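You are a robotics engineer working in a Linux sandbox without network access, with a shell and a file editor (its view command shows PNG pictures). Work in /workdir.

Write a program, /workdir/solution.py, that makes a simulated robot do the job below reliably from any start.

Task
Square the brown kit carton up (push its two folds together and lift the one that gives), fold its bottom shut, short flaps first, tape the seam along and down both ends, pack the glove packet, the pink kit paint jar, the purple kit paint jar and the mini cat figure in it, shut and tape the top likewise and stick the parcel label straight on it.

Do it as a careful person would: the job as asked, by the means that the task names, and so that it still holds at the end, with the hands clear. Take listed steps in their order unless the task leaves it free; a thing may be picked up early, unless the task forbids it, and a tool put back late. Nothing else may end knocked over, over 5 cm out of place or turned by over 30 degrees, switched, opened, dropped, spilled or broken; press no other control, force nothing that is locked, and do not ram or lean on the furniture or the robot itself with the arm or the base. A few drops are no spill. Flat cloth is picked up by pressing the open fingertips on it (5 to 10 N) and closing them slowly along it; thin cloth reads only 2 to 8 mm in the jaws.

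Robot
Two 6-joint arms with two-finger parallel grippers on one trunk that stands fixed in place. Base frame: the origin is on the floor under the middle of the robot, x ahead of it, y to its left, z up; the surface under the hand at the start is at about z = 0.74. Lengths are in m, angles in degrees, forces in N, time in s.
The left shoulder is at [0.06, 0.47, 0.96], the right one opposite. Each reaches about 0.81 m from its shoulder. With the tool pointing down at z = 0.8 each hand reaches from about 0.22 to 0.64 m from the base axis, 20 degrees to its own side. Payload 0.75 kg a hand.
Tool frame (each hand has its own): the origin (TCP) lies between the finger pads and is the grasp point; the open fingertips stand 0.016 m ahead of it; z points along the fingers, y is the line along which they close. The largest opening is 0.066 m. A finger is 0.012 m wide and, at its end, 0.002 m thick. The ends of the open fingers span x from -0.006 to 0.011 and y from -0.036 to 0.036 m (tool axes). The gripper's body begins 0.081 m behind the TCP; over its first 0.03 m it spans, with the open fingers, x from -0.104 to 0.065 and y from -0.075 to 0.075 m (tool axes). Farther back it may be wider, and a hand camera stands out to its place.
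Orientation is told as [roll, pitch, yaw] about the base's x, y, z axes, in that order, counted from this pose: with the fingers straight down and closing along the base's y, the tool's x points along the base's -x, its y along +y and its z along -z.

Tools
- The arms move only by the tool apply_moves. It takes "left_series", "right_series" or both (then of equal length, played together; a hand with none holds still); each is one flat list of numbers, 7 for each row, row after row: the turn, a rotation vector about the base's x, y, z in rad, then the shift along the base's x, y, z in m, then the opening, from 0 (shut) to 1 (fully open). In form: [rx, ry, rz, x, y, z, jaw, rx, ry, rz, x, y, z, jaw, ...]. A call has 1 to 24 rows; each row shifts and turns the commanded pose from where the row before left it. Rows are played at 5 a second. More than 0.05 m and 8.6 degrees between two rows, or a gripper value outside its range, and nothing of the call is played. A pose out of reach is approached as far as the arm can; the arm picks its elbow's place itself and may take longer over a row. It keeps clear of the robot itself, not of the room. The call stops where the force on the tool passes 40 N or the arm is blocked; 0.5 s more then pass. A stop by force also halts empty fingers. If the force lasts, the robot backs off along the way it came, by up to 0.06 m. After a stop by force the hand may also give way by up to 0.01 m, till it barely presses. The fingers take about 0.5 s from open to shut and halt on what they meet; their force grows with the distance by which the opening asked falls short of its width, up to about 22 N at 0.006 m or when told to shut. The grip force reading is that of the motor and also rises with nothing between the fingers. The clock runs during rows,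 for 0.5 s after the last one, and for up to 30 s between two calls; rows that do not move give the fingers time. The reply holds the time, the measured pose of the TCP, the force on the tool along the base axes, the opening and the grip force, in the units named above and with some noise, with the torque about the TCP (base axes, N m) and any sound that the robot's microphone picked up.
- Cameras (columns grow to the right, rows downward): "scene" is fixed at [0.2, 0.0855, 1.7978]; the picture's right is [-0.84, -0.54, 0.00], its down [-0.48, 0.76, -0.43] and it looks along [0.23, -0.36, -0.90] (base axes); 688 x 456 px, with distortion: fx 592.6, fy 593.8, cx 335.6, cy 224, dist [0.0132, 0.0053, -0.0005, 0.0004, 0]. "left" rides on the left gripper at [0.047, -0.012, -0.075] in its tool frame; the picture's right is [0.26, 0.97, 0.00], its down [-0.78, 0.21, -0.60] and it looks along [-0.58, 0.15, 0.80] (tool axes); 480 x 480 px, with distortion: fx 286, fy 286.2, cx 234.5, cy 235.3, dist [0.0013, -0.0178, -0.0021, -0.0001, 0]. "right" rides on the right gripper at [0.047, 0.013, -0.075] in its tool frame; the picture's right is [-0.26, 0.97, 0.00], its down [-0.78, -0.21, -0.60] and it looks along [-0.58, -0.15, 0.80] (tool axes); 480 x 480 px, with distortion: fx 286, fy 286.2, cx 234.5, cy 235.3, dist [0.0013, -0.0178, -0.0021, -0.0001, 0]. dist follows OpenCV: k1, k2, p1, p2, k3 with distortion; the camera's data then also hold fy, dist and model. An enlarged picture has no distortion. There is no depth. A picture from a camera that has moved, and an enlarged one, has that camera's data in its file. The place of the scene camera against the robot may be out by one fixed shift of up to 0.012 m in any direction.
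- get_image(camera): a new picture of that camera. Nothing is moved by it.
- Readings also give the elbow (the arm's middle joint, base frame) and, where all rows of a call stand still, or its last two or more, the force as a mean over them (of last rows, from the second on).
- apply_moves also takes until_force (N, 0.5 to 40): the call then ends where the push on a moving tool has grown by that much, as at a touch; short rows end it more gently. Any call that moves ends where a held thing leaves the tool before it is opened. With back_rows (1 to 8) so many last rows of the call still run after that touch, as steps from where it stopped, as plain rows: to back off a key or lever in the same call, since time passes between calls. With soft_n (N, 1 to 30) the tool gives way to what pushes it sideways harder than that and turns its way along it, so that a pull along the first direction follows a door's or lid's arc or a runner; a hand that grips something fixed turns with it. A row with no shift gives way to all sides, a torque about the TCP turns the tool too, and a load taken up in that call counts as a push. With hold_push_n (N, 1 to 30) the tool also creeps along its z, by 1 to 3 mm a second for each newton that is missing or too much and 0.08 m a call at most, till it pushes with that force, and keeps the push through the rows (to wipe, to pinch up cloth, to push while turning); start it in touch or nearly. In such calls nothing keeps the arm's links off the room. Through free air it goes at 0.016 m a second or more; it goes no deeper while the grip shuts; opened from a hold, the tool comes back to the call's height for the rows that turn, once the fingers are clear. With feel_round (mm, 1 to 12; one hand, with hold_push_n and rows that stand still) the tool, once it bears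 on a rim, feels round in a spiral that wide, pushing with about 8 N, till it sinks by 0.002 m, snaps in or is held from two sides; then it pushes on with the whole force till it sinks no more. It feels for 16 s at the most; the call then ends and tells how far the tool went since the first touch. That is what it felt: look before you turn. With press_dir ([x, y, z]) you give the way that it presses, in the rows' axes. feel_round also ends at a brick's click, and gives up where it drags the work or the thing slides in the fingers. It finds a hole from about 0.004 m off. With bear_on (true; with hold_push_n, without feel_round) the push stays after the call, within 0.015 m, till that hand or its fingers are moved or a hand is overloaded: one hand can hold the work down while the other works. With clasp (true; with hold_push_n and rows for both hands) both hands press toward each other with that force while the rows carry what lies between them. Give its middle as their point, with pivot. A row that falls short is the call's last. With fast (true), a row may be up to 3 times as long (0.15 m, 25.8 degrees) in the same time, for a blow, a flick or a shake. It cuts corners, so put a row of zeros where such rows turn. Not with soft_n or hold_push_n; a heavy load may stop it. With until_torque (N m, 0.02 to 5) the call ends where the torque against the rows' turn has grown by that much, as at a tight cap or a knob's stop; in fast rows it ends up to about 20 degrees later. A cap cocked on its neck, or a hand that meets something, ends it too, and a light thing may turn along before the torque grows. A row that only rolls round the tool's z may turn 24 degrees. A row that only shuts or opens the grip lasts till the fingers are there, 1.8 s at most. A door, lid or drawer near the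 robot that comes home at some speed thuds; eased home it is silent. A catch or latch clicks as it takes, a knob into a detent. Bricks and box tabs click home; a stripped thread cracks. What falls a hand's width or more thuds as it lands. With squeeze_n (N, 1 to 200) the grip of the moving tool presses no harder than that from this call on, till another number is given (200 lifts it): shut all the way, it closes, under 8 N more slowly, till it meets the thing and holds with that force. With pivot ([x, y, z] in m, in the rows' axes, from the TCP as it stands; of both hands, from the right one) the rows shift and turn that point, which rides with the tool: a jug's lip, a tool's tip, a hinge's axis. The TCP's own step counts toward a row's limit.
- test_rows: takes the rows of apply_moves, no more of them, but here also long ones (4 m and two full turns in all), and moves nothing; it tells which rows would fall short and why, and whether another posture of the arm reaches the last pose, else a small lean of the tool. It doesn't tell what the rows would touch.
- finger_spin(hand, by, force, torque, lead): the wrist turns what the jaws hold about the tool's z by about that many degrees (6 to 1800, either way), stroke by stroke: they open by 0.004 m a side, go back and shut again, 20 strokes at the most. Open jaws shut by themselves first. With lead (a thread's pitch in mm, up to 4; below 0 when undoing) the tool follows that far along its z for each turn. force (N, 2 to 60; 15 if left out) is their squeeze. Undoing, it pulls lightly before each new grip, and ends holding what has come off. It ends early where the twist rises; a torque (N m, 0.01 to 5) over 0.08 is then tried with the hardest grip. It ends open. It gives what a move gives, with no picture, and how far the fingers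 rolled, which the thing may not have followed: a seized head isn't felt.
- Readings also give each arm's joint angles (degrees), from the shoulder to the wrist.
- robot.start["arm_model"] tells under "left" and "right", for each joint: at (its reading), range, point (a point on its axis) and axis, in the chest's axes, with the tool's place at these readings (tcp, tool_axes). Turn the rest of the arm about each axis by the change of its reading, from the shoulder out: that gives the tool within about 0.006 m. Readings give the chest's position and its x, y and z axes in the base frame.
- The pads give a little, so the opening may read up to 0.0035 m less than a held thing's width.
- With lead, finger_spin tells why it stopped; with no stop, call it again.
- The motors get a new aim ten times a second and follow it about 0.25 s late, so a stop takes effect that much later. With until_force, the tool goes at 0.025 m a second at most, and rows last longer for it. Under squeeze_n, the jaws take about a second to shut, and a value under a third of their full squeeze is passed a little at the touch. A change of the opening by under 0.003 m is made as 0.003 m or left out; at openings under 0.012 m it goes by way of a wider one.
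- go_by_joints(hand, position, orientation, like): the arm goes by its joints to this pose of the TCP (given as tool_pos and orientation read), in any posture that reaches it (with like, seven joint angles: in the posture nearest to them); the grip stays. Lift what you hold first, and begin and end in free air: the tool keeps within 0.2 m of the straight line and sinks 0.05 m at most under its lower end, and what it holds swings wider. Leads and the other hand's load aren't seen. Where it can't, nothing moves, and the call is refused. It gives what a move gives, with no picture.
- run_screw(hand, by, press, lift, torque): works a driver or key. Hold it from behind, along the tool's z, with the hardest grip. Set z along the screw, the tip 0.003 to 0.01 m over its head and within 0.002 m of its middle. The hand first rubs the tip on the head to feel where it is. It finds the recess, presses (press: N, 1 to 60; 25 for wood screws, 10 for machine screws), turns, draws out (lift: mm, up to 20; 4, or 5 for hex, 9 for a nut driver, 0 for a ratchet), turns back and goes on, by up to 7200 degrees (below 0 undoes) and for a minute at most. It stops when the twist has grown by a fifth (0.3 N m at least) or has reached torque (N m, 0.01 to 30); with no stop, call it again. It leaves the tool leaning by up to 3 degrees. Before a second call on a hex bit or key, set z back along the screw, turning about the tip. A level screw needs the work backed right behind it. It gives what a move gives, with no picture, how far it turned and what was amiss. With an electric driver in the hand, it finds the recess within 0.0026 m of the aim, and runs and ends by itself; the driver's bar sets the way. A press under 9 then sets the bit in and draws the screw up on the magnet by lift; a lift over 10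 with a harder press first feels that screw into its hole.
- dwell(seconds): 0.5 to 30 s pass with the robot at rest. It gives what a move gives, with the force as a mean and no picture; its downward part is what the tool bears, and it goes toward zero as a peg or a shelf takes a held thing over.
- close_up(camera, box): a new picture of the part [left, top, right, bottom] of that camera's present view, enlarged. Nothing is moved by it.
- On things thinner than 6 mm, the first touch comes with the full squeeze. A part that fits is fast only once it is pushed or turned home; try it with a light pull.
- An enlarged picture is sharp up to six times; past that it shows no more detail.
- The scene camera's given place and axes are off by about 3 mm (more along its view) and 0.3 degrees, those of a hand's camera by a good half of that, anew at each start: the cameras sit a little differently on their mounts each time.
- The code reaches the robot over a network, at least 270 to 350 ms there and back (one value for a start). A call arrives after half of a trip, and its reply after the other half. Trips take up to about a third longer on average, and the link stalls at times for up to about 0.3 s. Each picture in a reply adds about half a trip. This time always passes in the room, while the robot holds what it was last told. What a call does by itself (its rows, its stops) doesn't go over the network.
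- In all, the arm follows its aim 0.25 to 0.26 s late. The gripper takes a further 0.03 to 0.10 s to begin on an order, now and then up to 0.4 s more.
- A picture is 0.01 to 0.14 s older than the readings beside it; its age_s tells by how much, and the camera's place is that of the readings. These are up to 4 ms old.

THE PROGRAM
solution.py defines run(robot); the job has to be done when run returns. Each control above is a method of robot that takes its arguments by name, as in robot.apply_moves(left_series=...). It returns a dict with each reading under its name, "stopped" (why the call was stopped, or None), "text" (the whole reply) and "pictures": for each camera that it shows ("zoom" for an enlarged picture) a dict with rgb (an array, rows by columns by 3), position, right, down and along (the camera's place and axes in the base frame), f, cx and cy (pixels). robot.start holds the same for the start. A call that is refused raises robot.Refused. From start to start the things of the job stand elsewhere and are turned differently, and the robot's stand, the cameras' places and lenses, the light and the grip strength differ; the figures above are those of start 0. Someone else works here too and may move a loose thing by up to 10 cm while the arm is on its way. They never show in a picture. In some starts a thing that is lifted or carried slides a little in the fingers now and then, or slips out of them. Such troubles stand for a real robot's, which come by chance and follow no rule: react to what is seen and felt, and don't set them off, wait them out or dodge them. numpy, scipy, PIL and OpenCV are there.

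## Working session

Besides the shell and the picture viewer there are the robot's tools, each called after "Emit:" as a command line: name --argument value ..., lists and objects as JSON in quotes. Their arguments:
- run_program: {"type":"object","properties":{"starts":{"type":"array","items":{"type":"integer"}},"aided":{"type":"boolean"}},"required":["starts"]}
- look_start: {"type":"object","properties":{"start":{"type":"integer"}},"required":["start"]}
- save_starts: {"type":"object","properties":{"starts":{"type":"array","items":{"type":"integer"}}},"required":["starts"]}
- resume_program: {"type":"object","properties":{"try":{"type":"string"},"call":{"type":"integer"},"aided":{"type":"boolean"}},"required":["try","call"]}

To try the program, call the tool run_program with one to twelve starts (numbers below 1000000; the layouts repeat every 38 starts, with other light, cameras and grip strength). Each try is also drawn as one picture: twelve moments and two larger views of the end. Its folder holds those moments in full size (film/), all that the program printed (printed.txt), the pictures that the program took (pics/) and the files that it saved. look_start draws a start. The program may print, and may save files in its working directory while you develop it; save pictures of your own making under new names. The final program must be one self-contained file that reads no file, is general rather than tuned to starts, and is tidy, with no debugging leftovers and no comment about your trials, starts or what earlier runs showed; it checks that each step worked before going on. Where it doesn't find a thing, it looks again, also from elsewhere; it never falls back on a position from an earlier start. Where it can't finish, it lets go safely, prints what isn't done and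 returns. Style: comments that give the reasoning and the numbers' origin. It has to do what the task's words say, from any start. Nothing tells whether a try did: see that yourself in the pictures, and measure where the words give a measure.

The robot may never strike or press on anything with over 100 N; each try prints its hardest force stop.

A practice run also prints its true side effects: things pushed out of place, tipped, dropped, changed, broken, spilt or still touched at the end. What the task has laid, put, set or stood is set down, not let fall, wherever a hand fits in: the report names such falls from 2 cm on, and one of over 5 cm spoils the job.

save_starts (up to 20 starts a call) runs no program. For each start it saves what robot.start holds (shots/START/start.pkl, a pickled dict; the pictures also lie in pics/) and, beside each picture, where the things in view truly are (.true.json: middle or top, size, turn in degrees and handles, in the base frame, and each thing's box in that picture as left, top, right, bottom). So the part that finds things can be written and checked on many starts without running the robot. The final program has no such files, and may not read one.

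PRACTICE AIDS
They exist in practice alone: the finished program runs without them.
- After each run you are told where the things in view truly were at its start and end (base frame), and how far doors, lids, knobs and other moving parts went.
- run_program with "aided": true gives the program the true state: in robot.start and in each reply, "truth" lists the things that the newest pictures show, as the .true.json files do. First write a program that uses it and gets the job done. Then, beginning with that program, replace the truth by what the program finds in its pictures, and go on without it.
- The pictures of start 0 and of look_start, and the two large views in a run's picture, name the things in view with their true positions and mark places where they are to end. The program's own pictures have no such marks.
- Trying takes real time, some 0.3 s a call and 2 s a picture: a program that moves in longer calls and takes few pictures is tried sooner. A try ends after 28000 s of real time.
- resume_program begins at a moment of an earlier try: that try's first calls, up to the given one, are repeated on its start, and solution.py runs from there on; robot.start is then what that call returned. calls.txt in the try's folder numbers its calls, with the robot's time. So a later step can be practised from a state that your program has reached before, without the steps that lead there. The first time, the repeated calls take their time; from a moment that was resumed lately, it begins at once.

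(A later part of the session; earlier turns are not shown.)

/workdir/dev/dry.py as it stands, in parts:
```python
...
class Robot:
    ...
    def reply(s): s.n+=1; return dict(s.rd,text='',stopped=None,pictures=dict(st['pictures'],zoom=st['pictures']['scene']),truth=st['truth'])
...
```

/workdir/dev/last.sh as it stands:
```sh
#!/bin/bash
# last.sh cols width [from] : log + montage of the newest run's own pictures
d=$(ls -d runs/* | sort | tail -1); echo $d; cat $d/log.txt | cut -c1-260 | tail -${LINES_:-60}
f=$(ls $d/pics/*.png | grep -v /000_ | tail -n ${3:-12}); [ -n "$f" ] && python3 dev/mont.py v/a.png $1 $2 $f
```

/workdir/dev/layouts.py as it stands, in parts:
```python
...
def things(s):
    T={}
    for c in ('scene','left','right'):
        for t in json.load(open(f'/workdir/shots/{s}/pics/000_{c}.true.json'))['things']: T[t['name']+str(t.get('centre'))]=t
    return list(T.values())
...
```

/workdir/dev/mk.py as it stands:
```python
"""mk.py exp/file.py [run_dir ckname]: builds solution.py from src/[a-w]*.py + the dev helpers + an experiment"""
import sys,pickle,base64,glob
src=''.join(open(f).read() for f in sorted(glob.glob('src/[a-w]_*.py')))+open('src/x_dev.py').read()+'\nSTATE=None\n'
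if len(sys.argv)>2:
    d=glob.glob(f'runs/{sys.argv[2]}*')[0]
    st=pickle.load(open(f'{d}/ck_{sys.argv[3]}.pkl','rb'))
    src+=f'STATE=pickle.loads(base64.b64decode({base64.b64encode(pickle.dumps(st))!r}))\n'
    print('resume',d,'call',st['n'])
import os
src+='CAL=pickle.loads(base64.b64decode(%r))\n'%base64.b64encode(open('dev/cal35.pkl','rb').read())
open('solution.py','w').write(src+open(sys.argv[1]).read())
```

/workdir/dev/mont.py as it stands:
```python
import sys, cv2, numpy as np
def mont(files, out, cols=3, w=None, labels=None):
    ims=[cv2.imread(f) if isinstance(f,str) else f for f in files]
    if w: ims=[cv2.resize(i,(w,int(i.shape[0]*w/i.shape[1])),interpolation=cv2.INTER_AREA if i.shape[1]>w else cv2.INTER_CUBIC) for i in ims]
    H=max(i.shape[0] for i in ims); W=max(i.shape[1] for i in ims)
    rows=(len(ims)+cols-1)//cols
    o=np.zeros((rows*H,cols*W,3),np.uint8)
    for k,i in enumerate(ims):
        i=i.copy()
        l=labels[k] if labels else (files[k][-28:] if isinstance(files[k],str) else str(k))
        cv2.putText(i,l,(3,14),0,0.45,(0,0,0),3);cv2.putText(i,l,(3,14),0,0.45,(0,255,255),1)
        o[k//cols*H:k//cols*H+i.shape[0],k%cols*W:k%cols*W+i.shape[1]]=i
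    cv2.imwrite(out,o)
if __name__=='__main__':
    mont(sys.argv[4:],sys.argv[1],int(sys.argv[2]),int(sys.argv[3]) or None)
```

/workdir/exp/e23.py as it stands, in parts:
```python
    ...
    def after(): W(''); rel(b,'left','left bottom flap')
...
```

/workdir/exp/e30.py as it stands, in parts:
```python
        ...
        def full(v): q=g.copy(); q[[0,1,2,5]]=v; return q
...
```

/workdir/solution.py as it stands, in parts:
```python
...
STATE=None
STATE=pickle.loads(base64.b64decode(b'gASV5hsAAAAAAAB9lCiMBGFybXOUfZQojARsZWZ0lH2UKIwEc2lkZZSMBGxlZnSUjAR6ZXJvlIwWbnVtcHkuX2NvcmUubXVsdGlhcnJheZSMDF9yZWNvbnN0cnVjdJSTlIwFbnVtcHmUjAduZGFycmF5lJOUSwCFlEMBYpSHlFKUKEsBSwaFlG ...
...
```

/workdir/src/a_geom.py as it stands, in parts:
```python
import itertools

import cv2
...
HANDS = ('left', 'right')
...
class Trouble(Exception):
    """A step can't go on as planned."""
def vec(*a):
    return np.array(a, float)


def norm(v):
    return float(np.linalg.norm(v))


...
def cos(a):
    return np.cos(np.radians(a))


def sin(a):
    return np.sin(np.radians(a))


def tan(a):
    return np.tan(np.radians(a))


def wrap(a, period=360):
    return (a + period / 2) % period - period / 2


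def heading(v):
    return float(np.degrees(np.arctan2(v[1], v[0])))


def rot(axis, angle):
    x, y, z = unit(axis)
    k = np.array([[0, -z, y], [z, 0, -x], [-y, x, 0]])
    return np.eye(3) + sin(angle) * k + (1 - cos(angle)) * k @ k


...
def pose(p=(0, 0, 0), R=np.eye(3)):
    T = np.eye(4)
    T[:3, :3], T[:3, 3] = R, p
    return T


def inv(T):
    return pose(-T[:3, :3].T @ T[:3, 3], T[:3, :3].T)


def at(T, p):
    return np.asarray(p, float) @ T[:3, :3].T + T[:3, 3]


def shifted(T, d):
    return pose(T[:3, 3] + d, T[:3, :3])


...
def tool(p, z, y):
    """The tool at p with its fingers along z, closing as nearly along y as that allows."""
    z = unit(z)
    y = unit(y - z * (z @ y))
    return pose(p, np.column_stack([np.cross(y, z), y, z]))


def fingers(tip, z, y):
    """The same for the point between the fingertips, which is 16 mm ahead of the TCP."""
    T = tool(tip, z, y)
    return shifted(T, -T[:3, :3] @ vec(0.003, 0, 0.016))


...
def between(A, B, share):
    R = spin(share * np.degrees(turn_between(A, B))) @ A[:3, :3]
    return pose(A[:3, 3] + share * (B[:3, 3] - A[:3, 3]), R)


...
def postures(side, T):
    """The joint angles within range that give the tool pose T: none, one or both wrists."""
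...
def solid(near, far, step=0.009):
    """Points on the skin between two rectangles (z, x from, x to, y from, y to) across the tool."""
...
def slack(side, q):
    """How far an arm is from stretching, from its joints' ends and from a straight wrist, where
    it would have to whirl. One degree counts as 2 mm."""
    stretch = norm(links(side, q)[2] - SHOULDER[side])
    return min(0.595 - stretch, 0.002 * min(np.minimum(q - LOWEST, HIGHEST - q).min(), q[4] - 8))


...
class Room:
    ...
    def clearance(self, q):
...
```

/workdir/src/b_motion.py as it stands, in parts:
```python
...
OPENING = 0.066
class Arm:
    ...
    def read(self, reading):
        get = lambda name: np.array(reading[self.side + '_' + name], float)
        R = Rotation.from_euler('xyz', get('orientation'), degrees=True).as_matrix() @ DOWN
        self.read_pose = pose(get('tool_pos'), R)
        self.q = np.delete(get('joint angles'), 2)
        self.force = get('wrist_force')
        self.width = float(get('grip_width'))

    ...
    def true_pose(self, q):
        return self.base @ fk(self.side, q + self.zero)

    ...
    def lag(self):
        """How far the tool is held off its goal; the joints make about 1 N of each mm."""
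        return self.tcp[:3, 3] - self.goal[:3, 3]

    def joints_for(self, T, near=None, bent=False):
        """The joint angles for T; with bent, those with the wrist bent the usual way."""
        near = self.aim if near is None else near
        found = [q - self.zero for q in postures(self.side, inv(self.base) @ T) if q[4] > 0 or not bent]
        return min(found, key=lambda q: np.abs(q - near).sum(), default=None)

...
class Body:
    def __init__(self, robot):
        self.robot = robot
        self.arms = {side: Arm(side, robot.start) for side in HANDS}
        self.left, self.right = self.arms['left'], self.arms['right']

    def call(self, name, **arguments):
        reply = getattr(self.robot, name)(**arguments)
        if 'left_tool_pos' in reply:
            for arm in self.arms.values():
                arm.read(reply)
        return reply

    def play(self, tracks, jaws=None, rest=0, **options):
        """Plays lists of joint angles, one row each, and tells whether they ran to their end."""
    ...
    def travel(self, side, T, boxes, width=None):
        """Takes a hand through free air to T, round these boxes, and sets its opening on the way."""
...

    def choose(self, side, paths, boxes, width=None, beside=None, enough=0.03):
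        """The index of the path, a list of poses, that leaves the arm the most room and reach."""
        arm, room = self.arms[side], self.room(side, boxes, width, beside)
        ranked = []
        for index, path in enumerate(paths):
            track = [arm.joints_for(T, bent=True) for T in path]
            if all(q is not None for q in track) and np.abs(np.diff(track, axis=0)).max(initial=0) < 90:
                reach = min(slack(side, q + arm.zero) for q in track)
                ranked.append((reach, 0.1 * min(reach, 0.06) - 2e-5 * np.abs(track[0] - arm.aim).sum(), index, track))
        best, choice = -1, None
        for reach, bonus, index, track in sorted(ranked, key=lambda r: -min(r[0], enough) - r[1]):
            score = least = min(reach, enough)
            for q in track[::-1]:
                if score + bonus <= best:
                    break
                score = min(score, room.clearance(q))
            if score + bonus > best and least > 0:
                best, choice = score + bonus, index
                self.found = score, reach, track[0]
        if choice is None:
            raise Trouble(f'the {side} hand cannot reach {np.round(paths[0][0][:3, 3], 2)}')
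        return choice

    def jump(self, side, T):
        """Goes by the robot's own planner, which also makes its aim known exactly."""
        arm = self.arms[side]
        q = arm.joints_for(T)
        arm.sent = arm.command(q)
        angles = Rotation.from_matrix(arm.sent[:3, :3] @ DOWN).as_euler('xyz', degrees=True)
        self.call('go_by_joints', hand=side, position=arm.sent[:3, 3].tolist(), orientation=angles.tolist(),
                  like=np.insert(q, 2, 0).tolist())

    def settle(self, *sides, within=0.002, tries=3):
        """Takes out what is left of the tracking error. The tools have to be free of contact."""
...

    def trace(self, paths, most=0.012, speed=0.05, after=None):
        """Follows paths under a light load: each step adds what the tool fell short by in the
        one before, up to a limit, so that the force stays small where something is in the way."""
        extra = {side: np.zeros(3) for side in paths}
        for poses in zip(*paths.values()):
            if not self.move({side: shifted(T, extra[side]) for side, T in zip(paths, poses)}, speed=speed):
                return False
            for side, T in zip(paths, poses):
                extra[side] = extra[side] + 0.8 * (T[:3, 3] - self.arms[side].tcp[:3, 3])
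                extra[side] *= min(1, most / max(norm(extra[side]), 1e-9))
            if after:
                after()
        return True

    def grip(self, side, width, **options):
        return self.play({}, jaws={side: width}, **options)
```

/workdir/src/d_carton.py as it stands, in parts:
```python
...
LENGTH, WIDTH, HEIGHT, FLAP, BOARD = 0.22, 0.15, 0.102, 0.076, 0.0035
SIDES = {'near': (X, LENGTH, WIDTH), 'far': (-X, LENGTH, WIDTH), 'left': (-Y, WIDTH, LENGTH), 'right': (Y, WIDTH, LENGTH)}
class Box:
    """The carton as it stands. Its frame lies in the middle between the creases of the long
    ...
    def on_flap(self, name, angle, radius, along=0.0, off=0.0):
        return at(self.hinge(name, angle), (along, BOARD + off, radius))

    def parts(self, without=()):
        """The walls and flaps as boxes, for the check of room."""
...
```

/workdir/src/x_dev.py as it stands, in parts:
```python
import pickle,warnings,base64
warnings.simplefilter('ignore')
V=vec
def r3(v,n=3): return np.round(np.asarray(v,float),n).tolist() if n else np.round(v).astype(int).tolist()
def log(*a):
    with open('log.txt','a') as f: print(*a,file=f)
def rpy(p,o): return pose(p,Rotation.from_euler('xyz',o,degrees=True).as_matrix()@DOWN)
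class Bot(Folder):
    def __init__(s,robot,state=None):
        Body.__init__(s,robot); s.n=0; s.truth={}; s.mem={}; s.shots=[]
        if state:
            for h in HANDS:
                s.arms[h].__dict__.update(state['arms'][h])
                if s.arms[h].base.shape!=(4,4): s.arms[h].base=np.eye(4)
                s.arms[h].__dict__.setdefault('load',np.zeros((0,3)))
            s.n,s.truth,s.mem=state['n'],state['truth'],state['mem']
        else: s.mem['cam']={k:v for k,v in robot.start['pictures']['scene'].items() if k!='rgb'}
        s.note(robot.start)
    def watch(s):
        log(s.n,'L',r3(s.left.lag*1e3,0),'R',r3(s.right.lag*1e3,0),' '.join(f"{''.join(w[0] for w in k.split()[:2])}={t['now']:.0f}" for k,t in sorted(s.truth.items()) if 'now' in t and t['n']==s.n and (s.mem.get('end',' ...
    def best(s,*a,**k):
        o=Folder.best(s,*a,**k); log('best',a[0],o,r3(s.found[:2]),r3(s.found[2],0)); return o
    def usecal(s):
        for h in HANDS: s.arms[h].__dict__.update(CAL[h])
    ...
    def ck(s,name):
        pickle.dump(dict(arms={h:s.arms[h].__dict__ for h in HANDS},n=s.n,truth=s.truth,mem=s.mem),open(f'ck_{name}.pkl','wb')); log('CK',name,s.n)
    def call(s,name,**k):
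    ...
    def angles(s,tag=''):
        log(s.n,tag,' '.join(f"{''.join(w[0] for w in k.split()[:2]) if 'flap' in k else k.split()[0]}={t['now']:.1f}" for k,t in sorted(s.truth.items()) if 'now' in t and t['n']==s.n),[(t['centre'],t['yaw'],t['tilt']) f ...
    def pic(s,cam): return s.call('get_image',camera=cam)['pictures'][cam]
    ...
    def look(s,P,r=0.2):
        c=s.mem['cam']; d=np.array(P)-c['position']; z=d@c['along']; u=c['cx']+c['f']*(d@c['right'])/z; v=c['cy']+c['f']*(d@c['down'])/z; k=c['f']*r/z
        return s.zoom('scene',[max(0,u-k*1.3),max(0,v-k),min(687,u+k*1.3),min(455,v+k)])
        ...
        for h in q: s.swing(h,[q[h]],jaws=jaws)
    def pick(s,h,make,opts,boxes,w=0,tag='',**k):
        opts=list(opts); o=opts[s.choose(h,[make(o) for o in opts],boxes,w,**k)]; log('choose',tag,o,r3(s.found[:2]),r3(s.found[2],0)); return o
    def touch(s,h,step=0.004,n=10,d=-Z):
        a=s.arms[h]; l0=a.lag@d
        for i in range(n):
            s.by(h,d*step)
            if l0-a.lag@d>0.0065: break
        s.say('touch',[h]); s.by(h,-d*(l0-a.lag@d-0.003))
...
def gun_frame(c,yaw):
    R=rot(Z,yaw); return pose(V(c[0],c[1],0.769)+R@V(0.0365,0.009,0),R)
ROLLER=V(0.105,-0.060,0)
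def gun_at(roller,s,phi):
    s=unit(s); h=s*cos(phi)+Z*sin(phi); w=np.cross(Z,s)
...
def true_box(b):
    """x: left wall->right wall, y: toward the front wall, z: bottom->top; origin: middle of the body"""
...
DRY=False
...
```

```bash
cd /workdir; python3 - <<'E'
import re
s=open('src/b_motion.py').read()
a=s.index('    def choose('); b=s.index('    def jump(')
s=s[:a]+'''    def rate(self, side, paths, boxes, width=0.0, beside=None, enough=0.03):
        """The room and reach left by the best of these paths, each a list of poses, and its index."""
        arm, room = self.arms[side], self.room(side, boxes, width, beside)
        ranked = []
        for index, path in enumerate(paths):
            track = [arm.joints_for(T, bent=True) for T in path]
            if all(q is not None for q in track) and np.abs(np.diff(track, axis=0)).max(initial=0) < 90:
                reach = min(slack(side, q + arm.zero) for q in track)
                # Among paths with equal room, those that are easily reached come first.
                bonus = 0.1 * min(reach, 0.06) - 2e-5 * np.abs(track[0] - arm.aim).sum()
                ranked.append((min(reach, enough), bonus, index, track))
        best, choice = -1, (-1, None)
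        for score, bonus, index, track in sorted(ranked, key=lambda r: -r[0] - r[1]):
            for q in track[::-1]:
                if score + bonus > best:
                    score = min(score, room.clearance(q))
            if score + bonus > best:
                best, choice = score + bonus, (score, index)
        return choice

    def best(self, side, make, options, boxes, width=0.0, beside=None):
        """The option for which make gives the path with the most room."""
        options = list(options)
        room, index = self.rate(side, [make(*option) for option in options], boxes, width, beside)
        if room < 0:
            raise Trouble(f'the {side} hand has no room at {np.round(make(*options[0])[-1][:3, 3], 2)}')
        return options[index]

'''+s[b:]
s=s.replace("def trace(self, paths, most=0.012, speed=0.05, after=None):","def trace(self, paths, most=0.012, speed=0.05):").replace("""            if after:
                after()
""","")
s=s.replace("""    def grip(self, side, width, **options):
        return self.play({}, jaws={side: width}, **options)
""","""    def grip(self, side, width, **options):
        return self.play({}, jaws={side: width}, **options)

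    def shift(self, side, by, **options):
        return self.move({side: shifted(self.arms[side].goal, by)}, **options)
""")
s=s.replace("""        if 'left_tool_pos' in reply:
""","""        self.heard += re.findall('rip|snap|thud', ' '.join(re.findall('heard:.*', reply['text'])))
        if 'left_tool_pos' in reply:
""").replace("""        self.robot = robot
""","""        self.robot = robot
        self.heard = []
""")
open('src/b_motion.py','w').write(s)
s=open('src/a_geom.py').read().replace("import itertools\n","import re\nfrom itertools import product\n")
open('src/a_geom.py','w').write(s)
E
cat > src/g_fold.py <<'E'
# ---------------------------------------------------------------- folding
# A crease springs back by up to 58 degrees. A short flap therefore stays shut only if it has
# been pressed far into the carton; the long ones can't be, and are held until they are taped.

LONG = {'left': 'left', 'right': 'right'}  # which hand takes which flap
SHORT = {'left': 'near', 'right': 'far'}


class Folder(Eyes):
    def pinch(self, side, name, later=(), beside=None):
        """Takes a flap from above, in a way that allows the carton these later poses."""
        hinge = self.box.hinge(name, self.box.flaps[name])

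        def path(lean, tilt, sign):
            T = hinge @ fingers((0, BOARD / 2, 0.044), -Z + tan(lean) * X - tan(tilt) * Y, sign * Y)
            return [shifted(T, 0.05 * hinge[:3, 2]), T] + [K @ inv(self.box.frame) @ T for K in later]

        options = product((0, 12, -12, 24, -24, 34, -34, 44, -44), (0, 12), (1, -1))
        above, T = path(*self.best(side, path, options, self.around([name]), 0.04, beside))[:2]
        self.travel(side, above, self.around(), 0.04)
        self.settle(side)
        self.move({side: T}, speed=0.08)
        self.grip(side, 0, rest=2, squeeze_n=200)
        if not 0.0005 < self.arms[side].width < 0.008:
            raise Trouble(f'the {side} hand has missed the flap')

    def let_go(self, *sides):
        self.play({}, jaws=dict.fromkeys(sides, 0.04), rest=1)
        self.move({side: shifted(self.arms[side].goal, 0.06 * Z) for side in sides})

    def drag(self, sides, stations):
        """Slides the carton through these poses by the flaps that are pinched."""
        frames = [self.box.frame] + list(stations)
        frames = [between(A, B, k / 4) for A, B in zip(frames, frames[1:]) for k in range(1, 5)]
        holds = {side: inv(self.box.frame) @ self.arms[side].goal for side in sides}
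        self.move({side: [K @ hold for K in frames] for side, hold in holds.items()}, speed=0.07, turn=25)
        self.box.frame = frames[-1]

    def shift_box(self, stations):
        """With a short flap in either hand the carton follows exactly, also when it is full."""
        for side, name in SHORT.items():
            self.pinch(side, name, stations)
        self.drag(HANDS, stations)
        self.let_go(*HANDS)
        self.find_box()

    def bend(self, flaps, angles, radius, leans, along=0.0, inside=False):
        """Turns flaps through these angles with shut fingers and holds them till the creases set.

        A fingertip doesn't slide on the board, so it follows the arc of one point of the flap.
        leans gives how far the finger leans outward at the first and at the last angle."""
        axes, paths, starts = self.box.frame[:3, :3], {}, {}
        for side, name in flaps.items():
            out = SIDES[name][0]

            def poses(more, aside, turn, some=angles[::3] + angles[-1:], off=0.0):
                path = []
                for angle in some:
                    share = np.clip((angle - angles[0]) / (angles[-1] - angles[0]) * 1.4 - 0.4, 0, 1)
                    lean = leans[0] + more + share * (leans[1] - leans[0] - more)
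                    tip = self.box.on_flap(name, angle, radius, along, -BOARD - off if inside else off)
                    down = Z + out * tan(lean) + np.cross(out, Z) * tan(aside)
                    path.append(fingers(tip, -axes @ down, axes @ rot(Z, turn) @ X))
                return path

            def clear(*way):
                # Where the flap hangs outward, the finger comes from beside its free edge.
                hang = 0 if inside else (FLAP - radius) * sin(max(-angles[0], 0)) * 1.6
                return shifted(poses(*way, angles[:1])[0], axes @ out * (-0.025 if inside else 0.03 + hang))

            options = product((0, 10), (0, 15, -15, 30, -30, 40, -40), range(0, 360, 45))
            way = self.best(side, lambda *way: [clear(*way)] + poses(*way), options,
                            self.around(flaps.values()), beside=paths.get('left'))
            paths[side], starts[side] = poses(*way, angles), clear(*way)
        for side in flaps:
            self.travel(side, starts[side], self.around(), 0)
        self.settle(*flaps)
        self.trace(paths)
        self.call('dwell', seconds=8)
        rest = np.sign(angles[-1]) * (abs(angles[-1]) - 17) / 1.445  # measured on these creases
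        back = [k for k in range(len(angles) - 1) if abs(angles[k] - angles[-1]) < 80][::-2]
        self.move({side: [path[k] for k in back] + [shifted(path[back[-1]], 0.07 * Z)]
                   for side, path in paths.items()}, speed=0.08)
        self.box.flaps.update(dict.fromkeys(flaps.values(), rest))

    def fold_short(self, flaps, along=0.0, last=157):
        # The finger leans outward to clear the upright flap's edge, and ends upright inside.
        self.bend(flaps, (0, 15, 30, 42, 54, 64, 72, 80, 88, 100, 115, 130, 142, last), 0.046, (15, -8), along)

    def fold_long(self):
        """Both hands push against each other, so the carton stays where it is."""
        first = min(self.box.flaps['left'], self.box.flaps['right'], 0)
        self.bend(LONG, tuple(np.linspace(first, 90, int((90 - first) / 14) + 2)), 0.055, (25, 30))

    def splay(self):
        """The hand is wider than the carton, so the long flaps have to hang outward."""
        self.bend(LONG, (0, -20, -40, -60, -80, -98), 0.06, (15, 20), inside=True)


E
cat > src/h_pack.py <<'E'
# ---------------------------------------------------------------- packing
# The short flaps sweep through both ends of the carton when they are pressed in. Only the flat
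# packet may lie there; the jars and the cat stand in a row across the middle. The packet goes
# in tilted by 15 degrees, which keeps the hand's rail off the short flap above it.

FLOOR = 0.0045 - HEIGHT
PLACES = {
    PACKET: [pose((0.046 * end, y, FLOOR + 0.0195), rot(Y, -15 * end) @ rot(Z, 90))
             for end in (-1, 1) for y in (0.012, -0.012)],
    PINK: [pose((0, 0.047, FLOOR + 0.025), rot(Z, yaw)) for yaw in (90, 70, 110)],
    PURPLE: [pose((0, -0.047, FLOOR + 0.025), rot(Z, yaw)) for yaw in (90, 70, 110)],
    CAT: [pose((0, 0, FLOOR + 0.0385))]}
# How far over its middle each is held, and the squeeze in N; the packet is of thin card.
HOLDS = {PACKET: (0.013, 7), PINK: (0.019, 14), PURPLE: (0.019, 14), CAT: (0.0275, 10)}


class Packer(Folder):
    def plan_carry(self, side, name, goals, leans):
        """The room, the two tool poses and the goal of the best way to bring a thing to a goal."""
        frame, size = self.things[name]
        boxes, width = self.around([name]), min(size[1] + 0.018, OPENING)
        yaws = range(0, 360, 20) if name in (PINK, PURPLE) else (0, 180)
        picks = [frame @ pose(R=rot(Z, yaw)) for yaw in yaws]
        puts = [goal @ pose(R=rot(Z, yaw)) for goal in goals for yaw in (0, 180)]
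        plans = []
        for lean in leans:
            hold = tool(HOLDS[name][0] * Z, rot(Y, lean) @ -Z, Y)
            (a, pick), (b, put) = (self.rate(side, [[shifted(K @ hold, rise * Z), K @ hold] for K in frames], boxes, w)
                                   for frames, rise, w in ((picks, 0.07, width), (puts, 0.1, size[1] + 0.008)))
            if min(a, b) > 0:
                plans.append((min(a, b, 0.015) - 1e-4 * abs(lean), picks[pick] @ hold, puts[put] @ hold, puts[put]))
        return max(plans, key=lambda plan: plan[0], default=(-1,))

    def carry(self, side, name, goals, leans):
        """Picks a thing up, sets it down at one of the goals and tells whether it got there."""
        arm, size = self.arms[side], self.things[name][1]
        for _ in range(4):
            room, *plan = self.plan_carry(side, name, goals, leans)
            if room < 0:
                return False
            pick, put, goal = plan
            self.travel(side, shifted(pick, 0.07 * Z), self.around(), min(size[1] + 0.018, OPENING))
            self.settle(side)
            if self.check_place(side, name) < 0.004:
                break
        self.move({side: pick}, speed=0.08)
        self.settle(side)
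        self.grip(side, 0, rest=3, squeeze_n=HOLDS[name][1])
        held = abs(arm.width - size[1]) < 0.01
        if held:
            frame = self.things.pop(name)[0]
            arm.load = at(inv(pick) @ frame, box_points(size))
            held = self.shift(side, 0.07 * Z) and self.travel(side, shifted(put, 0.115 * Z), self.around())
            self.settle(side)
            held = held and self.move({side: shifted(put, 0.012 * Z)}, speed=0.08)
            self.settle(side)
            held = held and self.move({side: shifted(put, 0.001 * Z)}, speed=0.03)
            self.things[name] = pose(goal[:3, 3], rot(Z, heading(goal[:3, 0]))), size
        self.grip(side, arm.width + 0.012, rest=2)
        arm.load = np.zeros((0, 3))
        self.shift(side, 0.115 * Z)
        return held

    def pack(self):
        for name, places in PLACES.items():
            self.carry('left', name, [self.box.frame @ place for place in places], (0, 8, -8, 16, -16, 24, -24))


E
cat > src/i_tape.py <<'E'
# ---------------------------------------------------------------- taping
# The gun's frame lies in the middle of its roll: x points to its head, and z is up as it lies
# on the table. Its measures are from close-ups. The fingers lean toward the handle's end, so
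# that a longer part of their pads bears on it and the gun doesn't droop.

ROLLER, ROLLER_RADIUS = vec(0.105, -0.06, 0), 0.012
GUN_HOLD = tool((-0.085, -0.0245, -0.008), X * sin(31) - Z * cos(31), Y)
RING = np.array([[cos(a), sin(a), 0] for a in range(0, 360, 12)])
GUN_POINTS = np.vstack([ring + z * Z for z in (-0.029, 0, 0.029) for ring in (0.054 * RING, ROLLER + 0.012 * RING[::3])]
                       + [np.linspace((-0.06, y, z), (-0.187, y, z), 10) for y in (-0.035, -0.012) for z in (-0.015, 0.015)]
                       + [np.linspace((0.04, -0.01, z), (0.094, -0.033, z), 5) for z in (-0.029, 0.029)])
# The faces that the tape runs over: where the roller's axle is at their upper edge or middle,
# the way it rolls, and the outward normal.
END, TOP = LENGTH / 2 + BOARD + ROLLER_RADIUS, BOARD + ROLLER_RADIUS
FAR_END, SEAM, NEAR_END = (-END * X, Z, -X), (TOP * Z, X, Z), (END * X, -Z, X)


class Taper(Packer):
    def take_gun(self):
        T = self.things[GUN][0] @ GUN_HOLD
        self.travel('right', shifted(T, 0.07 * Z), self.around([GUN]), 0.05)
        self.settle('right')
        self.move({'right': T}, speed=0.06)
        self.grip('right', 0, rest=3, squeeze_n=200)
        self.things.pop(GUN)
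        self.right.load = at(inv(GUN_HOLD), GUN_POINTS)
        self.shift('right', 0.15 * Z)

    def return_gun(self):
        T = self.gun_home @ GUN_HOLD
        self.travel('right', shifted(T, 0.07 * Z), self.around())
        self.settle('right')
        self.move({'right': shifted(T, 0.02 * Z)}, speed=0.06)
        self.lower(['right'], 0.003)
        self.grip('right', 0.05, rest=2)
        self.right.load = np.zeros((0, 3))
        self.things[GUN] = self.gun_home, GUN_SIZE
        self.shift('right', 0.1 * Z)

    def hold_seam(self):
        """Presses both long flaps shut near their near end, with one finger on each."""
        box, axes = self.box, self.box.frame[:3, :3]

        def tips(angle):
            return box.on_flap('left', angle, 0.058, -0.06), box.on_flap('right', angle, 0.058, 0.06)

        def place(lean, sign, angle, rise=0.0):
            return fingers(np.mean(tips(angle), 0) + rise * Z, -axes @ (Z + X * tan(lean)), sign * axes @ Y)

        way = self.best('left', lambda *way: [place(*way, 50, 0.03), place(*way, 90, -0.015)],
                        product((30, 40, 46), (1, -1)), self.around(HANDS), 0.05)
        self.travel('left', place(*way, 50, 0.03), self.around(), 0.064)
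        self.settle('left')
        for angle, rise in ((53, 0), (65, 0), (78, 0), (90, 0), (90, -0.015)):
            self.move({'left': place(*way, angle, rise)}, speed=0.05, jaws={'left': norm(np.subtract(*tips(angle))) - 0.002})
        box.flaps.update(left=90, right=90)

    def hold_aside(self, beside):
        """Leaves the seam to the gun and holds the carton by the edge of its left flap."""
        K = self.box.frame

        def place(x, lean, aside, turn, rise):
            return K @ fingers((x, -0.058, BOARD + rise), -(Z - Y * tan(lean) + X * tan(aside)), rot(Z, turn) @ X)

        self.shift('left', 0.05 * Z)
        options = product((0.03, 0.06), (20, 35, 45), (0, 20, 35), range(0, 360, 45))
        way = self.best('left', lambda *way: [place(*way, 0.03), place(*way, -0.015)], options, self.around(HANDS), 0, beside)
        self.travel('left', place(*way, 0.03), self.around(), 0)
        self.settle('left')
        self.move({'left': place(*way, -0.015)}, speed=0.05)

    def gun_on(self, face, along, slope, off=0.0):
        """The tool's pose with the roller that far along a face and off it; slope is the angle by
        which the handle rises from the direction of the near end."""
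        origin, way, out = face
        handle = X * cos(slope) + Z * sin(slope)
        R = np.column_stack([-handle, np.cross(handle, Y), Y])
        return self.box.frame @ pose(origin + way * along + out * off - R @ ROLLER, R) @ GUN_HOLD

    def roll(self, face, along, slope, off):
        """Goes there, makes up for the lag along the face and gives the rips that were heard."""
        self.heard.clear()
        T = self.gun_on(face, along, slope, off)
        self.move({'right': shifted(T, self.extra)}, speed=0.06)
        short = at(T @ inv(GUN_HOLD), ROLLER) - at(self.right.tcp @ inv(GUN_HOLD), ROLLER)
        out = self.box.frame[:3, :3] @ face[2]
        self.extra = self.extra + 0.8 * (short - out * (out @ short) * (off < 0))
        self.extra *= min(1, 0.02 / max(norm(self.extra), 1e-9))
        return self.heard.count('rip')

    def rock(self, along, slope):
        """Tips the raised gun over to this slope. The last joint's range forces the wrist through
        its straight pose here, so the gun is let lean sideways while the roller keeps its place."""
        arm, T = self.right, self.gun_on(SEAM, along, slope, 0.014)
        roller, seam = at(T @ inv(GUN_HOLD), ROLLER), self.box.frame[:3, 0]
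        ends = [q - arm.zero for q in postures('right', inv(arm.base) @ T) if q[4] < 0]
        if not ends:
            raise Trouble('the tape gun cannot be tipped over')
        track, free = [], [0, 1, 2, 5]
        for q in np.linspace(arm.aim, ends[0], 17)[1:]:
            def misfit(angles):
                q[free] = angles
                gun = arm.true_pose(q) @ inv(GUN_HOLD)
                return np.r_[at(gun, ROLLER) - roller, 0.1 * gun[:3, 2] @ seam]

            q[free] = least_squares(misfit, q[free]).x
            track.append(q)
        self.play({'right': track})


E
cat > src/e_eyes.py <<'E'
PACKET, PINK, PURPLE, CAT, FEEDER, GUN = 'glove packet', 'pink jar', 'purple jar', 'cat figure', 'label feeder', 'tape gun'
SIZES = {PACKET: (0.09, 0.048, 0.026), PINK: (0.048, 0.048, 0.05), PURPLE: (0.048, 0.048, 0.05), CAT: (0.048, 0.031, 0.077)}
GUN_SIZE = (0.38, 0.15, 0.06)


def box_points(size):
    x, y, z = np.asarray(size) / 2
    return solid((-z, -x, x, -y, y), (z, -x, x, -y, y), 0.012)


class Eyes(Body):
    box = None

    def around(self, without=()):
        boxes = [thing for name, thing in self.things.items() if name not in without]
        return boxes + (self.box.parts(without) if self.box else [])


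E
python3 - <<'E'
s=open('/workdir/src/b_motion.py').read()
s=s.rstrip('\n')+'''

    def lower(self, sides, step, most=0.045):
        """Lowers what the hands hold in small steps until the table bears it."""
        arms = [self.arms[side] for side in sides]
        hanging = np.mean([arm.lag[2] for arm in arms])
        for _ in range(int(most / step)):
            self.move({arm.side: shifted(arm.goal, -step * Z) for arm in arms})
            # Friction alone can hold a joint back by some 4 mm at the tool.
            if np.mean([arm.lag[2] for arm in arms]) - hanging > 0.0055:
                return


'''
open('/workdir/src/b_motion.py','w').write(s)
s=open('/workdir/src/x_dev.py').read()
s=s.replace("class Bot(Folder):","class Bot(TOPCLASS):").replace("import pickle,warnings,base64","import pickle,warnings,base64,itertools\nTOPCLASS=[c for c in list(globals().values()) if isinstance(c,type) and issubclass(c,Body)][-1]")
s=s.replace("""    def best(s,*a,**k):
        o=Folder.best(s,*a,**k); log('best',a[0],o,r3(s.found[:2]),r3(s.found[2],0)); return o
""","""    def rate(s,*a,**k):
        s.found=TOPCLASS.rate(s,*a,**k); return s.found
    def best(s,side,make,*a,**k):
        o=TOPCLASS.best(s,side,make,*a,**k); log(s.n,'best',side,o,r3(s.found[0]),r3(s.arms[side].joints_for(make(*o)[0],bent=True),0)); return o
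    def trace(s,*a,**k):
        s.tr=True; r=TOPCLASS.trace(s,*a,**k); s.tr=False; return r
    def move(s,*a,**k):
        r=TOPCLASS.move(s,*a,**k)
        if getattr(s,'tr',0) and s.mem.get('verbose',1): s.watch()
        return r
""")
s=s.replace("s.n,s.truth,s.mem=state['n'],state['truth'],state['mem']","s.n,s.truth,s.mem=state['n'],state['truth'],state['mem']; s.__dict__.update(state.get('own',{}))\n            if 'box' in state: s.box=Box(None); s.box.__dict__.update(state['box'])")
s=s.replace("n=s.n,truth=s.truth,mem=s.mem),open(f'ck","n=s.n,truth=s.truth,mem=s.mem,own={k:v for k,v in s.__dict__.items() if k in KEEP},**(dict(box=s.box.__dict__) if s.box else {})),open(f'ck")
s=s.replace("V=vec\n","V=vec\nKEEP=('things','gun_home','extra','eye','label','places')\n")
a=s.index("    def pick(s,h"); b=s.index("    def touch(")
s=s[:a]+s[b:]
s=s.replace("ROLLER=V(0.105,-0.060,0)\n","")
open('/workdir/src/x_dev.py','w').write(s)
E
cat > exp/aid.py <<'E'
class Aid(Bot):
    def tthing(s,name):
        J=sorted([t for k,t in s.truth.items() if 'jar' in k],key=lambda t:t['centre'][1])
        if name in (PINK,PURPLE):
            t=J[name==PURPLE] if name not in s.things else min(J,key=lambda t:norm(V(*t['centre'])-s.things[name][0][:3,3])+(s.n-t['n'])*1e-3)
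        else: t=s.truth[{PACKET:'glove packet',CAT:'mini cat figure'}[name]]
        return pose(t['centre'],rot(Z,t['yaw'])),SIZES[name]
    def tsurvey(s):
        s.things={}
        for n in SIZES: s.things[n]=s.tthing(n)
        F=s.truth['label feeder']; s.things[FEEDER]=pose(F['centre'],rot(Z,F['yaw']))@pose((0,-0.012,0)),(0.12,0.145,0.077)
        t=s.truth['red tape gun']; s.gun_home=gun_frame(t['centre'],t['yaw']); s.things[GUN]=s.gun_home,GUN_SIZE
    def find_box(s):
        if DRY: return
        K=s.box.frame; s.look(K[:3,3],0.22); T=true_box(s); x=T[:3,0]*np.sign(T[:3,0]@K[:3,0])
        s.box.frame=pose((T[0,3],T[1,3],K[2,3]),rot(Z,heading(x))); log(s.n,'box',r3(T[:3,3]),round(heading(x),1),'off',r3(1e3*(T[:2,3]-K[:2,3]),0),round(wrap(heading(x)-heading(K[:3,0])),1)); s.angles()
    def check_place(s,side,name):
        s.pic(side); old=s.things[name][0]; s.things[name]=s.tthing(name); return norm(old[:3,3]-s.things[name][0][:3,3])
    def inbox(s):
        log(s.n,'in box',[(k[:5],r3(1e3*at(inv(s.box.frame),V(*t['centre'])),0),round(wrap(t['yaw']-heading(s.box.frame[:3,0]),180)),t['tilt']) for k,t in s.truth.items() if ('jar' in k or 'cat' in k or 'glove' in k) and t['n']==s.n])
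E
cat > exp/e38.py <<'E'
def run(robot):
    b=Aid(robot,STATE); b.mem['end']='top'; b.tsurvey(); b.box=Box(pose((0.394,-0.117,0.8455),rot(Z,179)))
    b.move({s:shifted(b.arms[s].goal,0.03*Y*(1 if s=='left' else -1)+0.16*Z) for s in HANDS})
    b.find_box(); b.splay(); b.find_box(); b.ck('splayed')
    b.shift_box([pose((0.38,-0.08,0.8455),rot(Z,150)),pose((0.372,-0.01,0.8455),rot(Z,150))]); b.ck('atP')
    for name,places in PLACES.items():
        ok=b.carry('left',name,[b.box.frame@p for p in places],(0,8,-8,16,-16,24,-24)); log(name,ok); b.pic('left'); b.inbox(); b.ck(name.split()[0])
    b.find_box()
E
sed -i "s#open(sys.argv\[1\]).read())#open('exp/aid.py').read()+open(sys.argv[1]).read())#" dev/mk.py
python3 dev/mk.py exp/e38.py 064 upright && time python3 dev/dry.py 35; grep -v " L \[" /tmp/dry/log.txt | cut -c1-200
```

```text
resume runs/064_start35 call 368
369 best left (10, -15, 90) 0.03 [57, 37, 66, 5, 47, -130]
369 best right (10, -15, 45) 0.03 [31, 22, 92, 27, 70, -118]
CK splayed 380
380 best left (-34, 12, -1) 0.011 [68, 31, 73, 8, 39, -25]Traceback (most recent call last):
  File "/workdir/dev/dry.py", line 40, in <module>
    r=Robot(); G['run'](r); print('dry ok',r.n,'calls',r.rows,'rows',r.bad,'bad')
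               ~~~~~~~~^^^
  File "solution.py", line 1105, in run
    b.shift_box([pose((0.38,-0.08,0.8455),rot(Z,150)),pose((0.372,-0.01,0.8455),rot(Z,150))]); b.ck('atP')
    ~~~~~~~~~~~^^^^^^^^^^^^^^^^^^^^^^^^^^^^^^^^^^^^^^^^^^^^^^^^^^^^^^^^^^^^^^^^^^^^^^^^^^^^^^
  File "solution.py", line 700, in shift_box
    self.pinch(side, name, stations)
    ~~~~~~~~~~^^^^^^^^^^^^^^^^^^^^^^
  File "solution.py", line 683, in pinch
    raise Trouble(f'the {side} hand has missed the flap')
Trouble: the left hand has missed the flap

real	0m1.129s
user	0m1.071s
sys	0m0.118s
```

```bash
cd /workdir; python3 - <<'E'
s=open('src/g_fold.py').read()
s=s.replace("""        if not 0.0005 < self.arms[side].width < 0.008:
            raise Trouble(f'the {side} hand has missed the flap')
""","")
open('src/g_fold.py','w').write(s)
s=open('exp/aid.py').read()
s+='''    def grip(s,side,width,**k):
        r=Bot.grip(s,side,width,**k)
        if DRY and width==0: s.arms[side].width=getattr(s,'dw',0)
        log(s.n,'grip',side,r3(width),'->',s.arms[side].width,'lag',r3(s.arms[side].lag*1e3,0)); return r
    def plan_carry(s,side,name,*a):
        s.dw=SIZES[name][1]; r=Bot.plan_carry(s,side,name,*a)
        log(s.n,'plan',name,r3(r[0]),*([] if r[0]<0 else [r3(r[3][:3,3]),'lean',round(np.degrees(np.arccos(-r[1][2,2]))),r3(s.arms[side].joints_for(r[1],bent=True),0),r3(s.arms[side].joints_for(r[2],bent=True),0)])); return r
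'''
open('exp/aid.py','w').write(s)
E
python3 dev/mk.py exp/e38.py 064 upright && time python3 dev/dry.py 35; grep -v " L \[" /tmp/dry/log.txt | cut -c1-200
```

```text
resume runs/064_start35 call 368
dry ok 55 calls 306 rows 0 bad
369 best left (10, -15, 90) 0.03 [57, 37, 66, 5, 47, -130]
369 best right (10, -15, 45) 0.03 [31, 22, 92, 27, 70, -118]
CK splayed 380
380 best left (-34, 12, -1) 0.011 [68, 31, 73, 8, 39, -25]
383 grip left 0.0 -> 0 lag [0, 0, -1]
383 best right (-34, 0, -1) 0.03 [29, 33, 70, 29, 65, -76]
386 grip right 0.0 -> 0 lag [0, 0, 0]
CK atP 389
389 plan glove packet 0.008 [0.326, 0.003, 0.768] lean 8 [13, 28, 112, 16, 36, -89] [55, 57, 53, 17, 79, -70]
393 grip left 0.0 -> 0.048 lag [0, 0, 0]
398 grip left 0.012 -> 0.012 lag [0, 0, -1]
glove packet True
400 in box [('glove', [120, -344, -93], -59, 0), ('kit p', [-117, -207, -81], 69, 0), ('kit p', [14, -275, -81], 65, 0), ('mini ', [174, -262, -68], -69, 0)]
CK glove 400
400 plan pink jar -1.0
pink jar False
401 in box [('glove', [120, -344, -93], -59, 0), ('kit p', [-117, -207, -81], 69, 0), ('kit p', [14, -275, -81], 65, 0), ('mini ', [174, -262, -68], -69, 0)]
CK pink 401
401 plan purple jar 0.007 [0.396, 0.031, 0.773] lean 8 [29, 36, 91, -2, 43, -156] [55, 53, 57, -4, 71, -65]
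405 grip left 0.0 -> 0.048 lag [0, 0, 0]
410 grip left 0.012 -> 0.012 lag [0, 0, -1]
purple jar True
412 in box [('glove', [120, -344, -93], -59, 0), ('kit p', [-117, -207, -81], 69, 0), ('kit p', [14, -275, -81], 65, 0), ('mini ', [174, -262, -68], -69, 0)]
CK purple 412
412 plan cat figure 0.002 [0.372, -0.01, 0.787] lean 0 [28, 15, 125, 3, 38, -73] [56, 53, 52, 3, 73, -156]
416 grip left 0.0 -> 0.031 lag [0, 0, 0]
421 grip left 0.012 -> 0.012 lag [0, 0, -1]
cat figure True
423 in box [('glove', [120, -344, -93], -59, 0), ('kit p', [-117, -207, -81], 69, 0), ('kit p', [14, -275, -81], 65, 0), ('mini ', [174, -262, -68], -69, 0)]
CK cat 423
real	0m5.079s
user	0m5.145s
sys	0m0.074s
```

Emit:
resume_program --try "runs/064_start35" --call 368 --aided true

```text
start 35: the program ran to its end; ended at 859 s after 92 calls; force stops 1, the hardest at 40 N; side effects: none; picture: runs/067_start35/film.png
truly, at the start (base frame, m): brown kit carton middle [0.474, -0.105, 0.742], turned -90.0 degrees; glove packet middle [0.44, 0.348, 0.753], turned 91.0 degrees; brown kit carton inside top [0.429, -0.105, 0.818], turned -90.0 degrees; kit paint jar middle [0.566, 0.042, 0.765], turned 7.0 degrees; kit paint jar middle [0.497, 0.235, 0.765], turned 35.0 degrees; mini cat figure middle [0.352, 0.304, 0.778], turned -99.0 degrees; parcel label middle [0.594, 0.195, 0.815], turned -90.0 degrees; brown kit carton left bottom flap middle [0.389, -0.07, 0.748], turned to 0.0 degrees (shut 90.0, open 0.0); brown kit carton front bottom flap middle [0.385, -0.105, 0.742], turned to 0.0 degrees (shut 90.0, open 0.0); label feeder middle [0.62, 0.195, 0.777], turned -90.0 degrees; brown kit carton back bottom flap middle [0.385, -0.255, 0.751], turned to 0.0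 degrees (shut 90.0, open 0.0); brown kit carton left wall middle [0.474, -0.07, 0.748], turned to 2.0 degrees (shut 90.0, open 0.0); brown kit carton back wall middle [0.474, -0.255, 0.751], turned to 178.0 degrees (shut 90.0, open 0.0); brown kit carton left top flap middle [0.559, -0.07, 0.748], turned to 0.0 degrees (shut 90.0, open 0.0)
truly, at the end (base frame, m): brown kit carton middle [0.342, -0.075, 0.793], turned 150.0 degrees; glove packet middle [0.326, 0.008, 0.76], turned 61.0 degrees; brown kit carton inside top [0.38, -0.008, 0.748], turned 150.0 degrees; kit paint jar middle [0.577, 0.111, 0.765], turned 39.0 degrees; kit paint jar middle [0.397, 0.03, 0.768], turned 101.0 degrees; mini cat figure middle [0.421, -0.018, 0.759], turned 77.0 degrees; parcel label middle [0.594, 0.195, 0.815], turned -90.0 degrees; brown kit carton left top flap middle [0.475, -0.062, 0.878], turned to -0.8 degrees (shut 90.0, open 0.0); brown kit carton right top flap middle [0.28, 0.05, 0.878], turned to -0.7 degrees (shut 90.0, open 0.0); brown kit carton front top flap middle [0.325, -0.103, 0.863], turned to -58.6 degrees (shut 90.0, open 0.0); brown kit carton back top flap middle [0.43, 0.09, 0.862], turned to -60.1 degrees (shut 90.0, open 0.0); brown kit carton back wall middle [0.413, 0.062, 0.792], turned to 92.5 degrees (shut 90.0, open 0.0); brown kit carton left wall middle [0.474, -0.062, 0.793], turned to 87.5 degrees (shut 90.0, open 0.0); brown kit carton right wall middle [0.28, 0.049, 0.793], turned to 87.5 degrees (shut 90.0, open 0.0); brown kit carton front bottom flap middle [0.361, -0.042, 0.742], turned to 89.8 degrees (shut 90.0, open 0.0); brown kit carton back bottom flap middle [0.394, 0.028, 0.742], turned to 89.8 degrees (shut 90.0, open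 0.0)
truly, parts that move: brown kit carton left bottom flap turns from 90 (shut) to 0 (open) degrees: 0 at the start, 0 to 89.7 on the way, 89.7 at the end; brown kit carton front bottom flap turns from 90 (shut) to 0 (open) degrees: 0 at the start, 0 to 89.9 on the way, 89.8 at the end; brown kit carton back bottom flap turns from 90 (shut) to 0 (open) degrees: 0 at the start, 0 to 89.8 on the way, 89.8 at the end; brown kit carton left wall turns from 90 (shut) to 0 (open) degrees: 2 at the start, 2 to 87.5 on the way, 87.5 at the end; brown kit carton back wall turns from 90 (shut) to 0 (open) degrees: 178 at the start, 92.5 to 178 on the way, 92.5 at the end; brown kit carton left top flap turns from 90 (shut) to 0 (open) degrees: 0 at the start, -0.8 to 1.1 on the way, -0.8 at the end; brown kit carton front top flap turns from 90 (shut) to 0 (open) degrees: 0.4 at the start, -100.4 to 0.4 on the way, -58.6 at the end; brown kit carton back top flap turns from 90 (shut) to 0 (open) degrees: 1 at the start, -102.5 to 1 on the way, -60.1 at the end
```

```bash
cd /workdir; dev/last.sh 4 400 12
```

```text
runs/067_start35
370 box [0.395, -0.118, 0.793] 178.9 off [1, -1] -0.1
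370  bb=89.8 bt=0.2 back=92.5 fb=89.9 ft=0.4 lt=1.1 left=87.5 rt=-0.9 right=87.5 [([0.395, -0.195, 0.792], 178.0, 90)]
370 best left (10, -15, 90) 0.03 [57, 37, 65, 5, 47, -131]
370 best right (10, -15, 45) 0.03 [31, 22, 92, 27, 70, -118]
375 L [-3, -3, 2] R [-2, 5, 1] bt=-11 ft=-11 lt=1 lw=88 rt=-1
376 L [-6, -3, 0] R [-3, 8, 1] bt=-28 ft=-28 lt=1 lw=88 rt=-1
377 L [-7, -4, 2] R [-3, 8, 2] bt=-40 ft=-45 lt=1 lw=88 rt=-1
378 L [-5, -5, 10] R [-2, 2, 2] bt=-50 ft=-68 lt=1 lw=88 rt=-1
379 L [-3, -2, 11] R [-1, -1, 3] bt=-78 ft=-84 lt=1 rt=-1
380 L [-1, 2, 10] R [-1, -2, 3] bt=-101 ft=-99 lt=1 rt=-1
383 box [0.392, -0.11, 0.793] 177.1 off [-2, 8] -1.8
383  bb=89.8 bt=-60.4 back=92.5 fb=89.8 ft=-59.1 lt=1.1 left=87.5 rt=-0.9 right=87.5 [([0.39, -0.186, 0.792], 176.0, 90)]
CK splayed 383
383 best left (-24, 12, -1) 0.004 [69, 34, 64, 2, 53, -23]
388 grip left 0.0 -> 0.0025 lag [-4, 0, 0]
388 best right (-34, 0, -1) 0.03 [30, 32, 71, 29, 63, -74]
392 grip right 0.0 -> 0.0028 lag [1, -4, -6]
396 box [0.377, -0.006, 0.793] 150.8 off [5, 4] 0.8
396  bt=-60.2 back=92.5 ft=-58.8 lb=89.7 lt=-0.8 left=87.5 rb=93.3 rt=-0.7 right=87.5 [([0.342, -0.075, 0.793], 150.0, 90)]
CK atP 396
396 plan glove packet 0.008 [0.331, 0.006, 0.768] lean 8 [13, 28, 112, 16, 36, -89] [54, 57, 53, 17, 79, -70]
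405 grip left 0.0 -> 0.0473 lag [0, 1, -1]
415 grip left 0.059 -> 0.0594 lag [-3, 2, -1]
glove packet True
417 in box [('glove', [52, 12, -86], -90, 0), ('kit p', [-117, -200, -81], 68, 0), ('kit p', [13, -269, -81], 64, 0), ('mini ', [174, -259, -68], -70, 0)]
CK glove 417
417 plan pink jar -1.0
pink jar False
418 in box [('glove', [52, 12, -86], -90, 0), ('kit p', [-117, -200, -81], 68, 0), ('kit p', [13, -269, -81], 64, 0), ('mini ', [174, -259, -68], -70, 0)]
CK pink 418
418 plan purple jar 0.009 [0.4, 0.035, 0.773] lean 8 [29, 36, 91, -2, 43, -156] [54, 52, 57, -4, 71, -65]
427 grip left 0.0 -> 0.0462 lag [3, 2, 1]
438 grip left 0.058 -> 0.0582 lag [-2, -1, 0]
purple jar True
440 in box [('glove', [52, 12, -86], -90, 0), ('kit p', [-117, -200, -81], 68, 0), ('kit p', [0, -41, -78], -50, 0), ('mini ', [174, -259, -68], -70, 0)]
CK purple 440
440 plan cat figure 0.002 [0.377, -0.006, 0.787] lean 0 [28, 15, 125, 3, 38, -73] [56, 53, 52, 3, 73, -156]
446 grip left 0.0 -> 0.0305 lag [2, -2, -1]
457 grip left 0.042 -> 0.0424 lag [0, 0, -3]
cat figure True
459 in box [('glove', [52, 12, -86], -90, 0), ('kit p', [-117, -200, -81], 68, 0), ('kit p', [0, -41, -78], -50, 0), ('mini ', [-44, -11, -87], -74, 80)]
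CK cat 459
460 box [0.377, -0.007, 0.793] 151.2 off [0, 0] 0.4
460  bb=89.8 bt=-60.1 back=92.5 fb=89.8 ft=-58.6 lt=-0.8 left=87.5 rt=-0.7 right=87.5 [([0.342, -0.075, 0.793], 150.0, 90)]
```

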